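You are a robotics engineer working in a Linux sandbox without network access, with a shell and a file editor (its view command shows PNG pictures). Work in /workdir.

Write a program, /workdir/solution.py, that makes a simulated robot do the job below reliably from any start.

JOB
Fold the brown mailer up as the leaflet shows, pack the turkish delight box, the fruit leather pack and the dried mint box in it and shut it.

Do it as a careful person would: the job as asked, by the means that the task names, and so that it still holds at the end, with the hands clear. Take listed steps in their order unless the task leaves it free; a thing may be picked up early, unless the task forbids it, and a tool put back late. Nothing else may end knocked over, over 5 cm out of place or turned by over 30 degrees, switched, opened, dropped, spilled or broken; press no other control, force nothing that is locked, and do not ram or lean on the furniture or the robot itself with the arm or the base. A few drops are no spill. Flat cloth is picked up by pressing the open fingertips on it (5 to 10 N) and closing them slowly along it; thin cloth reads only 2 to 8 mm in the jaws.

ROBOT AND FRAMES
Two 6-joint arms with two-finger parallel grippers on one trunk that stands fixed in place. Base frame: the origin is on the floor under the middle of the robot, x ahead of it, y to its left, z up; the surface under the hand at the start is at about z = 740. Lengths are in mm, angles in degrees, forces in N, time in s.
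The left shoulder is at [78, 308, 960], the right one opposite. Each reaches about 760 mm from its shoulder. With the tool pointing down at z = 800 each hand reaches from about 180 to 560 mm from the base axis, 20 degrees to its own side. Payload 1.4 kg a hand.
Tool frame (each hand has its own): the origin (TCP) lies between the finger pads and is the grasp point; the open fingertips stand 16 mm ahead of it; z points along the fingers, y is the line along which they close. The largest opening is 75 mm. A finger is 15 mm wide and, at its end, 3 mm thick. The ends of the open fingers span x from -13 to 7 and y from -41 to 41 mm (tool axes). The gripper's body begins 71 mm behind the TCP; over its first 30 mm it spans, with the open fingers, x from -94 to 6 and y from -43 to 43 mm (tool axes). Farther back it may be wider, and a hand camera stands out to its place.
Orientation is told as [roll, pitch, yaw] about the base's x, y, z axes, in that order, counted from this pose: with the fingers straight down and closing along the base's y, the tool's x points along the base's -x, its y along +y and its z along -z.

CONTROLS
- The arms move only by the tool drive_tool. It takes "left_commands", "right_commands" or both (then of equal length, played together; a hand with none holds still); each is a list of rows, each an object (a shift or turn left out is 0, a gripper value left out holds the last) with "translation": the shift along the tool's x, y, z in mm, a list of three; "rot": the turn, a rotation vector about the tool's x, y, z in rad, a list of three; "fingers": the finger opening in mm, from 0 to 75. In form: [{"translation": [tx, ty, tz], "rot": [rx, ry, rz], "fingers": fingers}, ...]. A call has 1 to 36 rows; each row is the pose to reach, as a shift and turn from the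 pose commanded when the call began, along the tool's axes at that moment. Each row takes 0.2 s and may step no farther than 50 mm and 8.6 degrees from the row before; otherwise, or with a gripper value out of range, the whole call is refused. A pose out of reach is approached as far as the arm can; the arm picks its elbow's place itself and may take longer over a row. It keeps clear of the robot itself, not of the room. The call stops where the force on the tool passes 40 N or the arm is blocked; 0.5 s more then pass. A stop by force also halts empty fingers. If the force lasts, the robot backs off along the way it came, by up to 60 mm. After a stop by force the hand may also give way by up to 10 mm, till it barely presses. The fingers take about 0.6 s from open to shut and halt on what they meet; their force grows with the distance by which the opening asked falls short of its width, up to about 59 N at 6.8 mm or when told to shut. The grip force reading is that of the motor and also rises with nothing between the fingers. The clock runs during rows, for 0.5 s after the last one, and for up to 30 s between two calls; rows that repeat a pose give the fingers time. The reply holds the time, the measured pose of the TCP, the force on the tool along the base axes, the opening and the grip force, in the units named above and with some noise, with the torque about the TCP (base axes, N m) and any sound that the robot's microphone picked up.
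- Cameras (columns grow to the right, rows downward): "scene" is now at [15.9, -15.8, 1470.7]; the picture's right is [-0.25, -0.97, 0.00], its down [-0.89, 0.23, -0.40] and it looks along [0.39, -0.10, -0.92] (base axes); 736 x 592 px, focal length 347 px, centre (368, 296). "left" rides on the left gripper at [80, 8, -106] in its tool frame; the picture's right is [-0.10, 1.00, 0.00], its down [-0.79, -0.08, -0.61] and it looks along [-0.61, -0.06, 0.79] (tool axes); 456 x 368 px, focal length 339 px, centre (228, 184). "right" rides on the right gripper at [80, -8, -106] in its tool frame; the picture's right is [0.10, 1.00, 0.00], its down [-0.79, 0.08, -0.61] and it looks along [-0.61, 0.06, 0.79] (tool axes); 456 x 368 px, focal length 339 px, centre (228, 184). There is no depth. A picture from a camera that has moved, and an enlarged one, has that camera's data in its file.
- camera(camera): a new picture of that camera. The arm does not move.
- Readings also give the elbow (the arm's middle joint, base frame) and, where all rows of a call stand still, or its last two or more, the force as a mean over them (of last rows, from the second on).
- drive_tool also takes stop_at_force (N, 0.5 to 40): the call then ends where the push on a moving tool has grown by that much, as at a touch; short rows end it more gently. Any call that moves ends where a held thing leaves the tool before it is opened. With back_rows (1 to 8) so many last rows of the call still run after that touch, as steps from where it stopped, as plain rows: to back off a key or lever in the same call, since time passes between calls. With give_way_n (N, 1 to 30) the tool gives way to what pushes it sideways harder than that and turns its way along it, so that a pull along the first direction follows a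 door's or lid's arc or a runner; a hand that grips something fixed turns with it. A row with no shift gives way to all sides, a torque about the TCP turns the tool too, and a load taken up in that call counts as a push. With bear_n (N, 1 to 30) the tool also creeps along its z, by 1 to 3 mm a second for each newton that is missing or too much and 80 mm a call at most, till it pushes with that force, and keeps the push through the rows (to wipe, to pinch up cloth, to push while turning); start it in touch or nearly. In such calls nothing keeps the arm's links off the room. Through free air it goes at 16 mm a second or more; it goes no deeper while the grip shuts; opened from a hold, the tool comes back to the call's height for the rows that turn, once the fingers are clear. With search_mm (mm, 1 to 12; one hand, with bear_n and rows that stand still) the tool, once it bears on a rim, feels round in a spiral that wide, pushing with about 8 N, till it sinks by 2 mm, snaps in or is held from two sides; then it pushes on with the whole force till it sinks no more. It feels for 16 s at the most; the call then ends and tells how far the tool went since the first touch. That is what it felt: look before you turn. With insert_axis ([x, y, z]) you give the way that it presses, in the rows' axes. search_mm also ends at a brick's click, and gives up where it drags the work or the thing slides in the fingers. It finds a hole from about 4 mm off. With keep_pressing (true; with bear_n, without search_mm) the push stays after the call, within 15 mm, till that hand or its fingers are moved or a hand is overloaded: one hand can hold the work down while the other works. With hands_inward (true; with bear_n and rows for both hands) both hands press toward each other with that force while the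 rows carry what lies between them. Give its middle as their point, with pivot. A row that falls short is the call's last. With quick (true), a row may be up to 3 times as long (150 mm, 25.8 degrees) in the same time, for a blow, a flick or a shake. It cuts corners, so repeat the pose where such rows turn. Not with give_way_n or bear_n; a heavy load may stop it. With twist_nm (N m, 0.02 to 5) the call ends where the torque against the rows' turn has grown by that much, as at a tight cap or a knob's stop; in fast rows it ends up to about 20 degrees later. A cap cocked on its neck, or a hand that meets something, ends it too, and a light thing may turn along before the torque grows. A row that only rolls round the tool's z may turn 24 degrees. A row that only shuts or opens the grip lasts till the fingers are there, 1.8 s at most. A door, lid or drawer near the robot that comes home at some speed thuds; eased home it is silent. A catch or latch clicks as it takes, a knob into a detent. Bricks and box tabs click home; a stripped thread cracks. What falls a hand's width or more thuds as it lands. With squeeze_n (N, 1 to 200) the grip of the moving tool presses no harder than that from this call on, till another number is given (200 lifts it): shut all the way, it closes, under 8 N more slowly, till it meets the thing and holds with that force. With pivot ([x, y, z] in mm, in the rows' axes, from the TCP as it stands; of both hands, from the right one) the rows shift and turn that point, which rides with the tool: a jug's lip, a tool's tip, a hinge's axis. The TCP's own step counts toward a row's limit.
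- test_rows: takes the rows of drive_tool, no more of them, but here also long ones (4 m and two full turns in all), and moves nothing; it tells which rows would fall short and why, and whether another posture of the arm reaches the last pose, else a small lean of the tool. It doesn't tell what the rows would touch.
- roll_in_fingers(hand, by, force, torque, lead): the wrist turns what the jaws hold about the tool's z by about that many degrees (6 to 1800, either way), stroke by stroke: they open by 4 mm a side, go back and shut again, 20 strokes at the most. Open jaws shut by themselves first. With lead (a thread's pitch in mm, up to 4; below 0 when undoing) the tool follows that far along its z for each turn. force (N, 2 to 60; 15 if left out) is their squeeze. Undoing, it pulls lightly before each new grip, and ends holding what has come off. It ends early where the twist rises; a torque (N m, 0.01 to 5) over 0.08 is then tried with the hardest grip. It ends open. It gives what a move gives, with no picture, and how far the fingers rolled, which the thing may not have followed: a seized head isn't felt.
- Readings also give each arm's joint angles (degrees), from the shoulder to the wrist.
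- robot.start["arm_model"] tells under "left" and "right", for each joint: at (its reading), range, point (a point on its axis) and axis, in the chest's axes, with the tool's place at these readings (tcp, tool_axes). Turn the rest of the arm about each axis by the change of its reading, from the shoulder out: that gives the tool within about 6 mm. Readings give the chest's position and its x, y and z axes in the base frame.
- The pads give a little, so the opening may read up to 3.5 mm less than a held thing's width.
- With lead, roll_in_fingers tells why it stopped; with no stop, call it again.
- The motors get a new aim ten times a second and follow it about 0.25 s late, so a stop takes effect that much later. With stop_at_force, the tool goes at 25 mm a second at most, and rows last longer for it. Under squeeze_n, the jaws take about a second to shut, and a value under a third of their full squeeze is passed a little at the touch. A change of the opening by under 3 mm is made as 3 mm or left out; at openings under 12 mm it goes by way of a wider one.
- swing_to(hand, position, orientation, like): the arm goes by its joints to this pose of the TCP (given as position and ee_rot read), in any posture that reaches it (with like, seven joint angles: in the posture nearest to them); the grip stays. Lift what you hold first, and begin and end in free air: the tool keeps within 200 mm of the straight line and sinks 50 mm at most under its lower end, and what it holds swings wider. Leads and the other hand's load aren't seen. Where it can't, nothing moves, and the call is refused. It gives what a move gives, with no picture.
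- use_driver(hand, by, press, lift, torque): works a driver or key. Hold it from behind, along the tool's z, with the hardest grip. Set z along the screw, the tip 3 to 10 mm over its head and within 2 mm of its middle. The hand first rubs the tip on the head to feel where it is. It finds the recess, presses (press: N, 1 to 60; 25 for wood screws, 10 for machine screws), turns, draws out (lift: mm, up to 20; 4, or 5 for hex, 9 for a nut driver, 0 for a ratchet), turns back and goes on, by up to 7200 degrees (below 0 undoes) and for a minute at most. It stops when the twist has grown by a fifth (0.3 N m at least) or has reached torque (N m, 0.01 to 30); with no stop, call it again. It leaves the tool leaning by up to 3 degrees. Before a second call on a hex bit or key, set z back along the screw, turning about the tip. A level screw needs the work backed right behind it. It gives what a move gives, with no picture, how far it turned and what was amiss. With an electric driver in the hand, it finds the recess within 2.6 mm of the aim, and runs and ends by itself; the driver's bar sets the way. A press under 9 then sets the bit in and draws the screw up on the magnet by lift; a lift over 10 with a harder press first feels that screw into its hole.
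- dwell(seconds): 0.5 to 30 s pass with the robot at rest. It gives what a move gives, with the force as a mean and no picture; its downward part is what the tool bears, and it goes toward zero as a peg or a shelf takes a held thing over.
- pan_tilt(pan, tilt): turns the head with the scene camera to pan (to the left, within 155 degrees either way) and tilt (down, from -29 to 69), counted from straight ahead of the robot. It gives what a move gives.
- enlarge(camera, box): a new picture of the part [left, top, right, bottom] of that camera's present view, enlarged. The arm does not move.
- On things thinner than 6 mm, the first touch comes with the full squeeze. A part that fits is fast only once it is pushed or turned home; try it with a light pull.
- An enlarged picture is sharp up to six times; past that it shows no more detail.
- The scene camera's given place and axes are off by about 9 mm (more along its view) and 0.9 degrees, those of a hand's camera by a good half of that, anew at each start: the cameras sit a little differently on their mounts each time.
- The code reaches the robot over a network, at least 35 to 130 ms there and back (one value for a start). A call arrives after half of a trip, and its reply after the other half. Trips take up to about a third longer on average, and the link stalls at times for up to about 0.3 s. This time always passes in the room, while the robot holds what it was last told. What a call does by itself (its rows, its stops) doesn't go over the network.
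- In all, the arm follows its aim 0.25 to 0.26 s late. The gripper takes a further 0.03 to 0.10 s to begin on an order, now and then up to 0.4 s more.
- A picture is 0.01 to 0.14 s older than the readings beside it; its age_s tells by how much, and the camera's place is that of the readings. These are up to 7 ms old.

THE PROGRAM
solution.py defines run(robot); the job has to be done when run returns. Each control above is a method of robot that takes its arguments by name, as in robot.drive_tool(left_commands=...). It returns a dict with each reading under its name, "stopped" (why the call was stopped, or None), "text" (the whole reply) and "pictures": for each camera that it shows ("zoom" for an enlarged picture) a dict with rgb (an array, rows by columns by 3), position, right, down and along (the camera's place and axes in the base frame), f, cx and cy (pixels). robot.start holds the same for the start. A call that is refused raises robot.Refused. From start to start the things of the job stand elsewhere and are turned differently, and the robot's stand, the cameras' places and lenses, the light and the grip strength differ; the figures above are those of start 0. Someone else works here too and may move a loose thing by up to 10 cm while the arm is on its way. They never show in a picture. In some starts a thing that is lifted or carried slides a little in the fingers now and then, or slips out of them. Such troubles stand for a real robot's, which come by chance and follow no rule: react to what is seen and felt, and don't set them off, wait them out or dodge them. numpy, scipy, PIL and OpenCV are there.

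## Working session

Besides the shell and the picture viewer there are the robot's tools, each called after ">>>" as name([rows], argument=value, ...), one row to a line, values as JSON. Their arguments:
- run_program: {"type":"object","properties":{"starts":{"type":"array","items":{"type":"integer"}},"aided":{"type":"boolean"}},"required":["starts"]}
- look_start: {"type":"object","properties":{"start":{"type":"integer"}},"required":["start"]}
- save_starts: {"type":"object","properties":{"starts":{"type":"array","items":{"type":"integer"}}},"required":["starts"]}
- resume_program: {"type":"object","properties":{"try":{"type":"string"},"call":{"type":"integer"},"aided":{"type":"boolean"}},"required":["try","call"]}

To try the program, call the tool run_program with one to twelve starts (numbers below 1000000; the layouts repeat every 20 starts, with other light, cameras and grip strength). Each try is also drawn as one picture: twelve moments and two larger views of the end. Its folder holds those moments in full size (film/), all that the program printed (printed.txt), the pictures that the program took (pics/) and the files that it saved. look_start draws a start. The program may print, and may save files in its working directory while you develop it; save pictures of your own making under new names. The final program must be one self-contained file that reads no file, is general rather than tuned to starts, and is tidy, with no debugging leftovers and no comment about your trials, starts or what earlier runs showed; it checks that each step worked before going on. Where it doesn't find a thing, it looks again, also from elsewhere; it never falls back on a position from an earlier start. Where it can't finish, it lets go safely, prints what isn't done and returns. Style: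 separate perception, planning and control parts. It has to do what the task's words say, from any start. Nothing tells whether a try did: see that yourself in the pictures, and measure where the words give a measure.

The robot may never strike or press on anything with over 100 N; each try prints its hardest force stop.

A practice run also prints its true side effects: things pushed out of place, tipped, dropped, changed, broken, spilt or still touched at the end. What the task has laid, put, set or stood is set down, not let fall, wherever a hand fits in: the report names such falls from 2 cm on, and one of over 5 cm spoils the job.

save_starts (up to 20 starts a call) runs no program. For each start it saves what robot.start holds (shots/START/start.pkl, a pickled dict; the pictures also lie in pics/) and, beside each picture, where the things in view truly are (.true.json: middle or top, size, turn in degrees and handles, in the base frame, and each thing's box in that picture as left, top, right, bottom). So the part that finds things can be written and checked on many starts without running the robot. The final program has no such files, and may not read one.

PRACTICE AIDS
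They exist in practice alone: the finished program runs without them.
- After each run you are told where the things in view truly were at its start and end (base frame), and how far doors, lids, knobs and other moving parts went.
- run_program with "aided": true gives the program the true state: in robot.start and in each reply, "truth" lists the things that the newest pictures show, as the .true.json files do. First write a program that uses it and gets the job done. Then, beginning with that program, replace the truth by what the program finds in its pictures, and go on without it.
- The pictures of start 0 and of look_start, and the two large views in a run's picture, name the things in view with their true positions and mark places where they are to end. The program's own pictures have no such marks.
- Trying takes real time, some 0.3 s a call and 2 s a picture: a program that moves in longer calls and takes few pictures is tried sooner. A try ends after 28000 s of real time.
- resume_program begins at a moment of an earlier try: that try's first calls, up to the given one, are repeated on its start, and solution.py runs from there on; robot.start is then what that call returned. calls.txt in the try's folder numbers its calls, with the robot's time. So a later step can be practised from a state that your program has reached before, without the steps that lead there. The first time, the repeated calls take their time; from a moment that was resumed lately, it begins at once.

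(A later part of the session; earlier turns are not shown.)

```bash
cd /workdir; cat src/c_control.py; cat dev/rollexp.py
```

```text
# =================================================================== control

UPPER_ARM, FOREARM, WRIST_LINK, ELBOW_BEND = 264., 252.2, 74., 13.76
TIP = vec(0, 0, 16)                                    # from the TCP, in tool axes
WRIST = vec(-44.1, 0, -182.3)                          # from the tip, as are the next two
PALM = vec(6, 0, -87)
HULL = np.array([(x, y, z) for x, z in ((-94, -87), (-94, -110), (6, -87)) for y in (-43, 43)]
                + [(98, 0, -118), (-75, 0, -210), (-10, 0, -210), (0, 0, 0)], float)
POINTING_DOWN = np.diag([-1., 1., -1.])
JOINT_RANGE = np.array([[-148, 173], [-88, 118], [24, 175], [-88, 88], [2, 178], [-118, 118]], float)
JOINT_STIFFNESS = vec(80, 80, 80, 11, 11, 11)          # N m / rad
JOINT_FRICTION = vec(.3, .65, .45, .4, .4, .1)         # degrees by which a motor trails its command
JOINT_PLAY = vec(.16, 0, 0, .06, .03, 0)               # degrees by which a link trails its motor
LARGEST_TRIM = 1.6                                     # degrees that a joint may rest off its command in free air
LONGEST_LEAD = 80                                      # mm that the command may run ahead of the tool


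class Linkage:
    """The geometry of one arm. Its errors are those of the six joints' zeros and of the shoulder's place."""

    def __init__(self, hand, errors=np.zeros(9)):
        self.hand, self.zero = hand, errors[:6]
        self.shoulder = vec(60, -300 * SIDE[hand], 960) + errors[6:9]

    def inverse(self, tip, rot):
        """The motor angles for a pose, or None out of reach."""
        s, z = SIDE[self.hand], rot[:, 2]
        wrist = tip + rot @ WRIST - self.shoulder
        swing = np.degrees(np.arctan2(wrist[1], wrist[0]))
        out, across = vec(cos(swing), sin(swing), 0), vec(-sin(swing), cos(swing), 0)
        link = unit(z - (z @ across) * across)
        joint = wrist - WRIST_LINK * link
        r, h = joint @ out - 20, joint[2]
        d = np.hypot(r, h)
        if not UPPER_ARM - FOREARM < d < UPPER_ARM + FOREARM:
            return None
        lift = 90 - np.degrees(np.arctan2(h, r) + np.arccos((UPPER_ARM ** 2 + d * d - FOREARM ** 2) / (2 * UPPER_ARM * d)))
        elbow = 180 + ELBOW_BEND - np.degrees(np.arccos((UPPER_ARM ** 2 + FOREARM ** 2 - d * d) / (2 * UPPER_ARM * FOREARM)))
        pitch = 180 - np.degrees(np.arctan2(link @ out, -link[2])) - lift - elbow
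        yaw = 90 - s * np.degrees(np.arctan2(z @ across, z @ link))
        x = cross(across, link)
        roll = s * np.degrees(np.arctan2(rot[:, 0] @ cross(z, x), rot[:, 0] @ x))
        return vec(s * swing, lift, elbow, pitch, yaw, roll) - self.zero

    def forward(self, angles, point=(0, 0, 0)):
        """The tip, the tool's orientation, and the Jacobian (m / rad) of a point of the tool."""
        s, q = SIDE[self.hand], angles + self.zero
        out, across = vec(cos(s * q[0]), sin(s * q[0]), 0), vec(-sin(s * q[0]), cos(s * q[0]), 0)

        def link(deg):
            return sin(deg) * out + cos(deg) * UP
        lift = self.shoulder + 20 * out
        elbow = lift + UPPER_ARM * link(q[1])
        pitch = elbow + FOREARM * link(q[1] + q[2] - ELBOW_BEND)
        last = link(q[1] + q[2] + q[3])
        wrist = pitch + WRIST_LINK * last
        z = cos(s * (90 - q[4])) * last + sin(s * (90 - q[4])) * across
        unrolled = cross(across, last)
        x = cos(s * q[5]) * unrolled + sin(s * q[5]) * cross(z, unrolled)
        rot = np.column_stack([x, cross(z, x), z])
        tip = wrist - rot @ WRIST
        axes = (self.shoulder, s * UP), (lift, across), (elbow, across), (pitch, across), (wrist, s * unrolled), (wrist, s * z)
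        return tip, rot, np.column_stack([cross(axis, tip + rot @ point - on) / 1000 for on, axis in axes])

    def margin(self, tip, rot):
        """How far the joints stay from their limits."""
        q = self.inverse(tip, rot)
        return -90. if q is None else min((q - JOINT_RANGE[:, 0]).min(), (JOINT_RANGE[:, 1] - q).min())

    def solve(self, way):
        """The motor angles for a way, with the tool leaned outward or inward as little as is needed to get there."""
        across = cross(way.tip - self.shoulder, UP)
        for lean in sorted(np.arange(-30, 60, .5), key=abs):
            rot = turn(across, lean) @ way.rot
            if self.margin(way.tip, rot) >= 3:
                return self.inverse(way.tip, rot)
        raise Failure('%s is out of reach of the %s hand' % (np.round(way.tip), self.hand))


class Arms:
    """Moves the tips along paths, aiming off by what friction, sag and the wanted force bend the soft joints."""

    def __init__(self, robot):
        self.robot, self.reading, self.clicks = robot, robot.start, 0
        self.nominal = {hand: Linkage(hand) for hand in HANDS}
        self.linkage = dict(self.nominal)
        self.trim = {hand: np.zeros(6) for hand in HANDS}
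        self.drift = {hand: np.zeros(6) for hand in HANDS}
        self.command = {hand: self.told_pose(hand) for hand in HANDS}
        self.goal = {hand: Way(*self.pose(hand), self.width(hand), np.zeros(3), np.zeros(3)) for hand in HANDS}

    def told_pose(self, hand):
        rot = Rotation.from_euler('xyz', self.reading[hand + '_ee_rot'], degrees=True).as_matrix() @ POINTING_DOWN
        return np.array(self.reading[hand + '_position']) + rot @ TIP, rot

    def motors(self, hand):
        angles = self.nominal[hand].inverse(*self.told_pose(hand))
        return np.delete(self.reading[hand + '_joint angles'], 2) if angles is None else angles

    def joints(self, hand):
        return self.motors(hand) - JOINT_PLAY * self.drift[hand] / JOINT_FRICTION

    def pose(self, hand):
        return self.linkage[hand].forward(self.joints(hand))[:2]

    def width(self, hand):
        return float(np.clip(self.reading[hand + '_gripper_width'], 0, 75))

    def recalibrate(self, hand, errors):
        angles = self.linkage[hand].solve(self.goal[hand])
        self.linkage[hand] = Linkage(hand, errors)
        tip, rot, _ = self.linkage[hand].forward(angles)
        self.goal[hand] = self.goal[hand]._replace(tip=tip, rot=rot)

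    def settle(self, hand):
        """In free air: from now on aim off by as much as the hand has come to rest off its goal."""
        def wanted():
            return self.trim[hand] + self.linkage[hand].solve(self.goal[hand]) - self.joints(hand)
        if np.abs(wanted()).max() > LARGEST_TRIM:
            self._stay(hand)
            self.trim[hand] = np.zeros(6)
            self.move({hand: [self.goal[hand]]}, rest=2)
        self.trim[hand] = np.clip(wanted(), -LARGEST_TRIM, LARGEST_TRIM)

    def catch_up(self, *hands):
        """Lead hands that drag something on by as much as they trail their goals."""
        goals = {hand: self.goal[hand].tip for hand in hands}
        for _ in range(2):
            self.move({hand: [self.goal[hand]._replace(tip=self.goal[hand].tip + np.clip(goals[hand] - self.pose(hand)[0], -25, 25) * (1, 1, 0))]
                       for hand in hands}, step=8, rest=1, may_stop=True)

    def wait(self, seconds):
        self._take(self.robot.dwell(seconds=seconds))

    def swing(self, hand, *ways, start=None):
        """A path through these ways along which the joints turn evenly and the hand does not dip."""
        def lowest(tip, rot):
            return (tip + HULL @ rot.T)[:, 2].min()
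        path, a, linkage = [], start or self.goal[hand], self.linkage[hand]
        for b in ways:
            q0, q1 = linkage.solve(a), linkage.solve(b)
            floor = min(lowest(a.tip, a.rot), lowest(b.tip, b.rot))
            count = int(np.abs(q1 - q0).max() / 10) + 1
            for t in np.arange(1, count) / count:
                tip, rot, _ = linkage.forward(q0 + t * (q1 - q0))
                path.append(Way(tip + max(0, floor - lowest(tip, rot)) * UP, rot, b.grip))
            path.append(b)
            a = b
        return path

    def move(self, paths, step=35, rest=0, may_stop=False, **options):
        """Play {hand: [Way, ...]} at up to step mm a row, then rest for so many rows. Being held up is a failure, unless it may stop."""
        steps = {hand: self._steps(hand, path, step) for hand, path in paths.items()}
        count = max(len(s) for s in steps.values()) + rest
        steps = {hand: s + s[-1:] * (count - len(s)) for hand, s in steps.items()}
        for _ in range(6):
            steps, why = self._play(steps, options)
            if not steps:
                return
            if 'left the tool' not in why and (may_stop or 'out of reach' not in why):
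                break
            options = {}
        for hand in HANDS:
            self.goal[hand] = Way(*self.pose(hand), self.goal[hand].grip, np.zeros(3), np.zeros(3))
        if not may_stop:
            raise Failure(why)

    def _steps(self, hand, path, step):
        steps, a = [], self.goal[hand]
        for b in path:
            b = Way(vec(*b.tip), a.rot if b.rot is None else b.rot, a.grip if b.grip is None else b.grip, vec(*b.force), vec(*b.point))
            twist = spin_of(a.rot.T @ b.rot)
            count = int(np.ceil(max(1, np.linalg.norm(b.tip - a.tip) / step, np.linalg.norm(b.force - a.force) / (1 + step / 6),
                                    np.linalg.norm(twist) / min(7, 2 + step / 3), abs(b.grip - a.grip) / 25)))
            for t in np.arange(1, count + 1) / count:
                steps.append(Way(a.tip + t * (b.tip - a.tip), a.rot @ spin(t * twist), a.grip + t * (b.grip - a.grip),
                                 a.force + t * (b.force - a.force), a.point + t * (b.point - a.point)))
            a = b
        return steps

    def _aims(self, hand, steps):
        """For each row: the pose to command, the way that it serves, and the allowance for friction."""
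        linkage = self.linkage[hand]
        aims, drift, before, (tip0, rot0) = [], self.drift[hand], linkage.solve(self.goal[hand]), self.command[hand]
        for way in steps:
            q = linkage.solve(way)
            drift = np.clip(drift + 3 * (q - before), -JOINT_FRICTION, JOINT_FRICTION)
            before = q
            jacobian = linkage.forward(q, way.point)[2]
            bend = jacobian.T @ way.force / JOINT_STIFFNESS
            bend = np.degrees(bend) * min(1, LONGEST_LEAD / (1000 * np.linalg.norm(jacobian @ bend) + 1e-6))
            q = q + drift * (1 + JOINT_PLAY / JOINT_FRICTION) + self.trim[hand] + bend
            tip, rot, _ = self.nominal[hand].forward(np.clip(q, JOINT_RANGE[:, 0] - [0, 0, 6, 0, 0, 0], JOINT_RANGE[:, 1]))
            twist = spin_of(rot0.T @ rot)
            count = int(np.ceil(max(1, np.linalg.norm(tip - tip0) / 46, np.linalg.norm(twist) / 8.3)))
            aims += [(tip0 + t * (tip - tip0), rot0 @ spin(t * twist), way, drift) for t in np.arange(1, count + 1) / count]
            tip0, rot0 = tip, rot
        return aims

    def _play(self, steps, options):
        """Drive through the steps. After a stop, return those that are left, for both hands."""
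        aims = {hand: self._aims(hand, s) for hand, s in steps.items()}
        count = max(len(a) for a in aims.values())
        aims = {hand: a + a[-1:] * (count - len(a)) for hand, a in aims.items()}
        for first in range(0, count, 36):
            rows = {}
            for hand, a in aims.items():
                tip0, rot0 = self.command[hand]
                rows[hand + '_commands'] = [
                    {'translation': (rot0.T @ (tip - rot @ TIP - tip0) + TIP).tolist(),
                     'rot': np.radians(spin_of(rot0.T @ rot)).tolist(), 'fingers': float(np.clip(way.grip, 0, 75))}
                    for tip, rot, way, _ in a[first:first + 36]]
            self._take(self.robot.drive_tool(**rows, **options))
            short = re.findall(r'((left|right) hand out of reach.*)', self.reading['text'])
            why = self.reading['stopped'] or ' '.join(line for line, _ in short)
            last = min([count - first, 36] + [int(row) for row in re.findall(r'row (\d+)', why)]) + first - 1
            for hand, a in aims.items():
                tip, rot, self.goal[hand], self.drift[hand] = a[last]
                self.command[hand] = tip, rot
            for hand in HANDS if self.reading['stopped'] else [hand for _, hand in short]:
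                self._stay(hand)
            if why:
                rest = slice(min(last + 1, count - 1), None)
                return {hand: [a[2] for a in aims[hand][rest]] if hand in aims else [self.goal[hand]] for hand in HANDS}, why
        return None, None

    def _stay(self, hand):
        """Make the measured pose the commanded one, when that is no longer known."""
        self.command[hand] = self.told_pose(hand)
        try:
            self._take(self.robot.swing_to(hand=hand, position=list(self.reading[hand + '_position']),
                                           orientation=list(self.reading[hand + '_ee_rot']), like=list(self.reading[hand + '_joint angles'])))
        except self.robot.Refused:
            pass

    def _take(self, reading):
        self.reading = reading
        self.clicks += ' '.join(re.findall('heard:.*', reading['text'])).count('click')
def roll_side(self, hand):
    global LONGEST_LEAD
    self.box = self.box.bent({'right outer wall': 43, 'right inner wall': 24})
    near, rise, squeeze = roll_ways(self.box, hand)
    self.travel(hand, *near, squeeze_n=200)
    self.arms.move({hand: rise}, step=12)
    self.arms.move({hand: squeeze}, step=8, rest=6); _pk(self, hand, 'squeeze')
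    if not 6 < self.arms.width(hand) < 13: raise SystemExit
    tip, rot = self.arms.pose(hand)
    self.arms.move({hand: [Way(tip, rot, 13), Way(tip - 7 * UP, rot, 13, -8 * UP, PALM)]}, step=5, rest=2)
    _pk(self, hand, '8')
    LONGEST_LEAD = 200
    out = unit((tip - self.arms.linkage[hand].shoulder) * (1, 1, 0))
    for press, grip, t in ((14, 13, .1), (14, 0, .15), (23, 0, .2), (28, 0, .22), (32, 0, .22), (36, 0, .22), (40, 0, .22), (44, 0, .22), (48, 0, .22)):
        self.arms.move({hand: [Way(self.arms.pose(hand)[0], rot, grip, press * (t * out - UP), PALM)]}, step=10, rest=8, may_stop=True, squeeze_n=3)
        _pk(self, hand, f'{press},{grip}')
        A = self.arms; lag = A.nominal[hand].inverse(*A.command[hand]) - A.motors(hand); J = A.linkage[hand].forward(A.joints(hand), PALM)[2]
        print('        lag', lag, A.trim[hand], np.linalg.norm(A.command[hand][0] - A.told_pose(hand)[0]).round(), 'F', self.box.axes.T @ np.linalg.lstsq(J.T, np.radians(lag) * JOINT_STIFFNESS, rcond=None)[0], A.reading[hand + '_wrist_torque'], 'z', self.box.axes.T @ A.pose(hand)[1][:, 2] * 100)
        if A.clicks: break
    raise SystemExit
Job.roll_side = roll_side
```

```bash
cd /workdir; cat src/a_geometry.py | sed -n 15,86p; sed -n 45,101p src/b_mailer.py; cat dev/ed.py; cat dev/overlay.py
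```

```text
from scipy.optimize import least_squares
from scipy.spatial.transform import Rotation

HANDS = ('left', 'right')
SIDE = {'left': -1, 'right': 1}
OTHER = {'left': 'right', 'right': 'left'}
UP = np.array([0., 0., 1.])
TABLE = 740.


class Failure(Exception):
    """A step that could not be done."""


# ================================================================== geometry

def vec(*a):
    return np.array(a, float)


def unit(a):
    a = np.asarray(a, float)
    return a / np.linalg.norm(a)


def sin(deg):
    return np.sin(np.radians(deg))


def cos(deg):
    return np.cos(np.radians(deg))


def cross(a, b):
    return vec(a[1] * b[2] - a[2] * b[1], a[2] * b[0] - a[0] * b[2], a[0] * b[1] - a[1] * b[0])


def spin(degrees):
    """The rotation matrix of a rotation vector."""
    return cv2.Rodrigues(np.radians(np.asarray(degrees, float)))[0]


def spin_of(rot):
    return Rotation.from_matrix(rot).as_rotvec(degrees=True)


def turn(axis, deg):
    return spin(unit(axis) * deg)


def wrapped(deg, period=360):
    return (deg + period / 2) % period - period / 2


def tool_axes(along, camera_side):
    """Tool orientation from the way the fingers point and the side that its camera is on."""
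    z = unit(along)
    x = unit(np.asarray(camera_side, float) - np.dot(camera_side, z) * z)
    return np.column_stack([x, cross(z, x), z])


def inside(outline, points):
    """How far points lie inside a convex outline."""
    along = np.roll(outline, -1, 0)[:, :2] - outline[:, :2]
    normal = np.column_stack([-along[:, 1], along[:, 0]]) / np.linalg.norm(along, axis=1)[:, None]
    normal *= np.sign(normal[0] @ (outline.mean(0) - outline[0])[:2])
    return (points[..., :2] @ normal.T - (outline[:, :2] * normal).sum(1)).min(-1)


Way = namedtuple('Way', 'tip rot grip force point', defaults=(None, None, (0, 0, 0), (0, 0, 0)))
Way.__doc__ = 'A pose of the tip, the opening, and the force that a point of the tool (counted from the tip) shall exert.'


class Mailer:
    """Where the middle of the base lies, how it is turned, and how far each crease is bent."""

    def __init__(self, x, y, yaw, angles=None, lift=0.):
        self.origin, self.yaw, self.angles = vec(x, y, TABLE + lift), yaw, dict(angles or {})
        self.axes = turn(UP, yaw)
        self._places = {'base': (self.axes, self.origin + CARD / 2 * UP)}

    @property
    def pose(self):
        return vec(*self.origin[:2], self.yaw)

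    def angle(self, name):
        return self.angles.get(name, 0.)

    def bent(self, angles):
        return Mailer(*self.pose, {**self.angles, **angles}, self.origin[2] - TABLE)

    def put(self, pose, lift=0.):
        return Mailer(*pose, self.angles, lift)

    def towards(self, other, count):
        """States that lead evenly from this one to another."""
        return [Mailer(*(self.pose + t * (other.pose - self.pose)),
                       {name: self.angle(name) + t * (other.angle(name) - self.angle(name)) for name in PANELS})
                for t in np.arange(1, count + 1) / count]

    def distance(self, other):
        """How far the corners of the base lie from those of another state."""
        return np.linalg.norm(self.origin - other.origin) + 110 * np.radians(abs(wrapped(self.yaw - other.yaw)))

    def place(self, name):
        """Rotation and shift that take a flat panel, with z counted from its middle layer, to its present place."""
        if name not in self._places:
            panel = PANELS[name]
            rot, shift = self.place(panel.parent)
            fold = turn(cross(panel.out, UP), self.angle(name))
            self._places[name] = rot @ fold, shift + rot @ (panel.hinge - fold @ panel.hinge)
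        return self._places[name]

    def on(self, name, points):
        rot, shift = self.place(name)
        return np.asarray(points, float) @ rot.T + shift

    def at(self, u, v, z):
        return self.origin + self.axes @ vec(u, v, z)

    def local(self, points):
        return (np.asarray(points) - self.origin) @ self.axes

    def tool(self, along, camera_side):
        return self.axes @ tool_axes(along, camera_side)

    def way(self, place, rot=None, grip=None, force=(0, 0, 0), point=(0, 0, 0)):
        return Way(self.at(*place), rot, grip, self.axes @ vec(*force), point)

def sub(f,a,b):
    f={'e':'src/e_planning.py','j':'src/f_job.py','c':'src/c_control.py','d':'src/d_perception.py','b':'src/b_mailer.py','a':'src/a_geometry.py','o':'dev/overlay.py'}.get(f,f); f='/workdir/'+f
    s=open(f).read(); assert s.count(a)==1,(f,a,s.count(a)); open(f,'w').write(s.replace(a,b))
def redef(f,name,new):
    """replace a function or method (to the next def/class at the same or lower indent)"""
    import re
    f='/workdir/'+{'e':'src/e_planning.py','j':'src/f_job.py','c':'src/c_control.py','d':'src/d_perception.py','b':'src/b_mailer.py','a':'src/a_geometry.py'}[f]
    L=open(f).read().split('\n'); ind=len(new)-len(new.lstrip(' ')) if new else None
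    I=[i for i,l in enumerate(L) if re.match(r' *def '+name+r'\(',l) and (ind is None or len(l)-len(l.lstrip())==ind)]; assert len(I)==1,(name,I)
    i=I[0]; ind=len(L[i])-len(L[i].lstrip()); k=i+1
    while k<len(L) and (not L[k].strip() or len(L[k])-len(L[k].lstrip())>ind): k+=1
    if new:
        while not L[k-1].strip(): k-=1
    L[i:k]=new.rstrip('\n').split('\n') if new else []; open(f,'w').write('\n'.join(L))

# ---------------------------------------------------------------- development overlay
import pickle, zlib, base64, sys, time, traceback
np.set_printoptions(precision=1, suppress=True, linewidth=200)
_print = print
def print(*a, **k):
    with open('log.txt', 'a') as f: _print(*a, file=f)
    if not AWAY or str(a[0]).startswith(('FAILED', 'REACHED', 'Could', 'The ', 'Not')): _print(*a)
def _enc(o):
    if isinstance(o, View): return ('View', dict(place=o.place, axes=o.axes, f=o.f, centre=o.centre, light=np.zeros(o.light.shape, np.uint8)))
    if isinstance(o, Mailer): return ('Mailer', (*o.pose, o.angles, o.origin[2] - TABLE))
    if isinstance(o, Proxy): return ('robot', None)
    if isinstance(o, tuple) and hasattr(o, '_fields'): return ('nt', type(o).__name__, [_enc(x) for x in o])
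    if isinstance(o, (Job, Arms, Eyes, Table, Linkage)): return ('obj', type(o).__name__, {k: _enc(v) for k, v in vars(o).items() if k != 'reading' and not (isinstance(o, Eyes) and k == 'arms')})
    if isinstance(o, dict): return ('dict', {k: _enc(v) for k, v in o.items()})
    if isinstance(o, (list, tuple)): return (type(o).__name__, [_enc(x) for x in o])
    return ('raw', o)
def _dec(e, robot):
    k = e[0]
    if k == 'View': v = View.__new__(View); vars(v).update(e[1]); return v
    if k == 'Mailer': return Mailer(*e[1])
    if k == 'robot': return robot
    if k == 'nt':
        o = globals()[e[1]](*[_dec(x, robot) for x in e[2]])
        return [i for i in ITEMS if i.name == o.name][0] if e[1] == 'Item' else o
    if k == 'obj': c = globals()[e[1]]; o = c.__new__(c); vars(o).update({n: _dec(v, robot) for n, v in e[2].items()}); return o
    if k == 'dict': return {n: _dec(v, robot) for n, v in e[1].items()}
    if k in ('list', 'tuple'): return {'list': list, 'tuple': tuple}[k](_dec(x, robot) for x in e[1])
    return e[1]
class Proxy:
    def __init__(s, robot):
        s._r, s.start, s.Refused, s.n, s.T, s.new, s.pic, s.frame, s.time, s.npic = robot, robot.start, robot.Refused, 0, {}, {}, None, None, robot.start['time_s'], 0
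        s.note(robot.start)
    def note(s, r):
        s.time = r.get('time_s', s.time)
        if r.get('pictures'):
            s.new = {t['name']: t for t in r.get('truth', [])}; s.T.update(s.new)
    def __getattr__(s, name):
        def call(**k):
            s.n += 1; r = getattr(s._r, name)(**k); s.note(r)
            if name in ('camera', 'enlarge'): s.pic = list(r['pictures'].values())[0]
            if r.get('stopped'): print('   STOP', s.n, _where(), r['stopped'][:110])
            for h in re.findall('(?:left|right) hand out of reach.*', r.get('text', '')): print('   SHORT', s.n, _where(), h[:5], h[58:150])
            for h in re.findall('heard:.*', r.get('text', '')): print('   ', s.n, h[:60])
            return r
        return call
    def true_box(s):
        m = s.T['brown mailer']; p = vec(*m['centre'][:2], m['yaw'])
        if s.frame is not None:
            a, b = s.frame; d = b[2] - a[2]; p = vec(*(b[:2] + turn(UP, d)[:2, :2] @ (p[:2] - a[:2])), p[2] + d)
        return Mailer(*p, {n[13:]: t['now'] for n, t in s.T.items() if 'now' in t and n.startswith('brown mailer ')})
def _where():
    f, st = sys._getframe(1), []
    while f and f.f_code.co_name not in ('attempt', 'run'):
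        if f.f_code.co_name not in ('call', '_play', 'move', '_mailer', 'look', '<dictcomp>', '<genexpr>', 'peek', 'approach', 'travel'): st.append(f'{f.f_code.co_name}:{f.f_lineno}')
        f = f.f_back
    return '<'.join(st[:2])
def _short(n): return {'front wall': 'F', 'back wall': 'B', 'lid': 'lid', 'tuck flap': 'tuck'}.get(n) or ''.join(w[0] for w in n.split())
def _record(eyes, box, panels, tag):
    R = eyes.robot; p = R.pic; R.npic += 1
    pickle.dump(dict(pic={**p, 'rgb': cv2.imencode('.png', np.asarray(p['rgb'], np.uint8))[1]}, turn=eyes.head_turn, shift=eyes.head_shift, box=_enc(box), panels=panels, tag=tag,
                     truth=_enc(R.true_box()) if R.T else None, fresh=[n[13:] for n in R.new], tilt=R.T and R.T['brown mailer']['tilt'], goals=_enc({h: (*eyes.arms.pose(h), eyes.arms.width(h)) for h in HANDS}),
                     linkage=_enc(eyes.arms.linkage)), open(f'look{R.n:04d}.pkl', 'wb'))
def _complete(eyes, box, panels):
    R = eyes.robot
    if not R.T: return
    pic, new = R.pic, dict(R.new)
    for _ in range(2):
        stale = [n for n in panels if n != 'base' and 'brown mailer ' + n not in new]
        if not stale: break
        eyes.close_up(R.true_box().on(stale[0], PANELS[stale[0]].outline.mean(0)), 14); new.update(R.new)
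    R.pic, R.new = pic, new
_mailer0, _level0 = Eyes.mailer, Eyes.level_head
def _mailer(self, box, panels, rivals=(), loose=False):
    R = self.robot; t0 = time.process_time(); found = None
    if TRUST == 'truth' and R.T:
        self.close_up(box.at(0, 10, 90) if box.angle('back wall') > 45 else box.at(0, 70, 0), 250 if box.angle('back wall') > 45 else 300)
    else:
        try: found = _mailer0(self, box, panels, rivals, loose)
        except Failure:
            if not R.T or TRUST == 'vision': _record(self, box, panels, _where()); raise
    _complete(self, box, panels)
    _record(self, box, panels, _where())
    if not R.T:
        print(f'  [{R.n}]', _where(), found.pose, *[f'{_short(n)}={found.angle(n):.0f}' for n in panels]); return found
    T = R.true_box(); stale = [n for n in PANELS if 'brown mailer ' + n not in R.new]
    T = T.bent({n: (found or box).angle(n) for n in stale}); A = {n: T.angle(n) for n in panels}
    if 'lid' in A and 'back wall' not in A: A['lid'] += T.angle('back wall') - box.angle('back wall')
    true = box.put(T.pose).bent(A); note = ''
    if found is not None:
        e = found.pose - true.pose; ea = {n: found.angle(n) - true.angle(n) for n in panels}
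        bad = found.distance(true) > 6 or any(abs(v) > 8 for v in ea.values())
        note = f"{'BAD' if bad else 'err'} {e} " + ' '.join(f'{_short(n)}{v:+.0f}' for n, v in ea.items())
        if bad and TRUST == 'check': found = None
    elif TRUST != 'truth': note = 'UNSEEN'
    print(f'  [{R.n}]', _where(), T.pose, f"t{R.T['brown mailer']['tilt']}", *[f'{_short(n)}={T.angle(n):.0f}' + '?' * (n in stale) for n in PANELS if n in panels or abs(T.angle(n) - box.angle(n)) > 7], note)
    return found or true
def _level(self, box):
    R = self.robot; box = _level0(self, box)
    if R.T:
        m = R.T['brown mailer']; R.frame = vec(*m['centre'][:2], m['yaw']), box.pose; print('  head', self.head_turn, self.head_shift, 'frame', box.pose - R.frame[0], box.pose)
    return box
Eyes.mailer, Eyes.level_head = _mailer, _level
def peek(job, tag='', *panels, hand=None):
    R = job.eyes.robot; box = job.box
    job.eyes.close_up(box.at(0, 10, 70), 200); _complete(job.eyes, box, panels); T = R.true_box()
    print(f'   ({R.n})', tag, T.pose - box.pose, f"t{R.T['brown mailer']['tilt']}", *[f'{_short(n)}={T.angle(n):.0f}' + '?' * ('brown mailer ' + n not in R.new) for n in panels],
          *[f"{h[0]}{T.local(job.arms.pose(h)[0])} e{T.axes.T @ (job.arms.pose(h)[0] - job.arms.goal[h].tip)} w{job.arms.width(h):.1f} f{T.axes.T @ job.arms.reading[h + '_force']}" for h in ([hand] if hand else [])])
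def run(robot):
    global FIRST, LAST
    R = Proxy(robot)
    if STATES:
        FIRST, LAST, STATE = STATES[min(STATES, key=lambda t: abs(t - robot.start['time_s']))]
        e, R.n, R.frame, T = pickle.loads(zlib.decompress(base64.b64decode(STATE))); R.T = {**T, **R.T}
        job = _dec(e, R); job.eyes.arms = job.arms; job.arms.reading = robot.start; job.arms.clicks = 0; job.eyes.robot = R
    else: job = Job(R)
    steps = job.steps()
    try:
        for i in range(FIRST, LAST + 1):
            print(f'{i} {steps[i][0]} t={R.time:.0f}')
            if RETRY: ok = job.attempt(steps[i])
            else:
                try: steps[i][1](*steps[i][2]); ok = True
                except Failure as f: print('FAILED', f, _where(), [f'{x.name}:{x.lineno}' for x in traceback.extract_tb(f.__traceback__)[1:4]]); ok = False
            if not ok: break
            job.arms.wait(.5)
            open(f'state{i + 1}_{R.n}.txt', 'wb').write(base64.b64encode(zlib.compress(pickle.dumps((_enc(job), R.n, R.frame, R.T)))))
            if i == 0:
                pickle.dump((job.table._inside, job.table._free, job.box.pose, job.items), open('table.pkl', 'wb')); print('  places', *[p.pose for p in job.places if isinstance(p, Mailer)], *job.items.values())
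            if i == 3:
                for h in HANDS: print('  ', h, len(job.eyes.sightings[h]), job.arms.linkage[h].zero, job.arms.linkage[h].shoulder - job.arms.nominal[h].shoulder, job.eyes.mount_turn[h])
        else: print('REACHED', LAST, f't={R.time:.0f}')
        if job.box is not None and LAST > 0: job.eyes.close_up(job.box.at(0, 10, 60), 220)
    finally:
        pass
```

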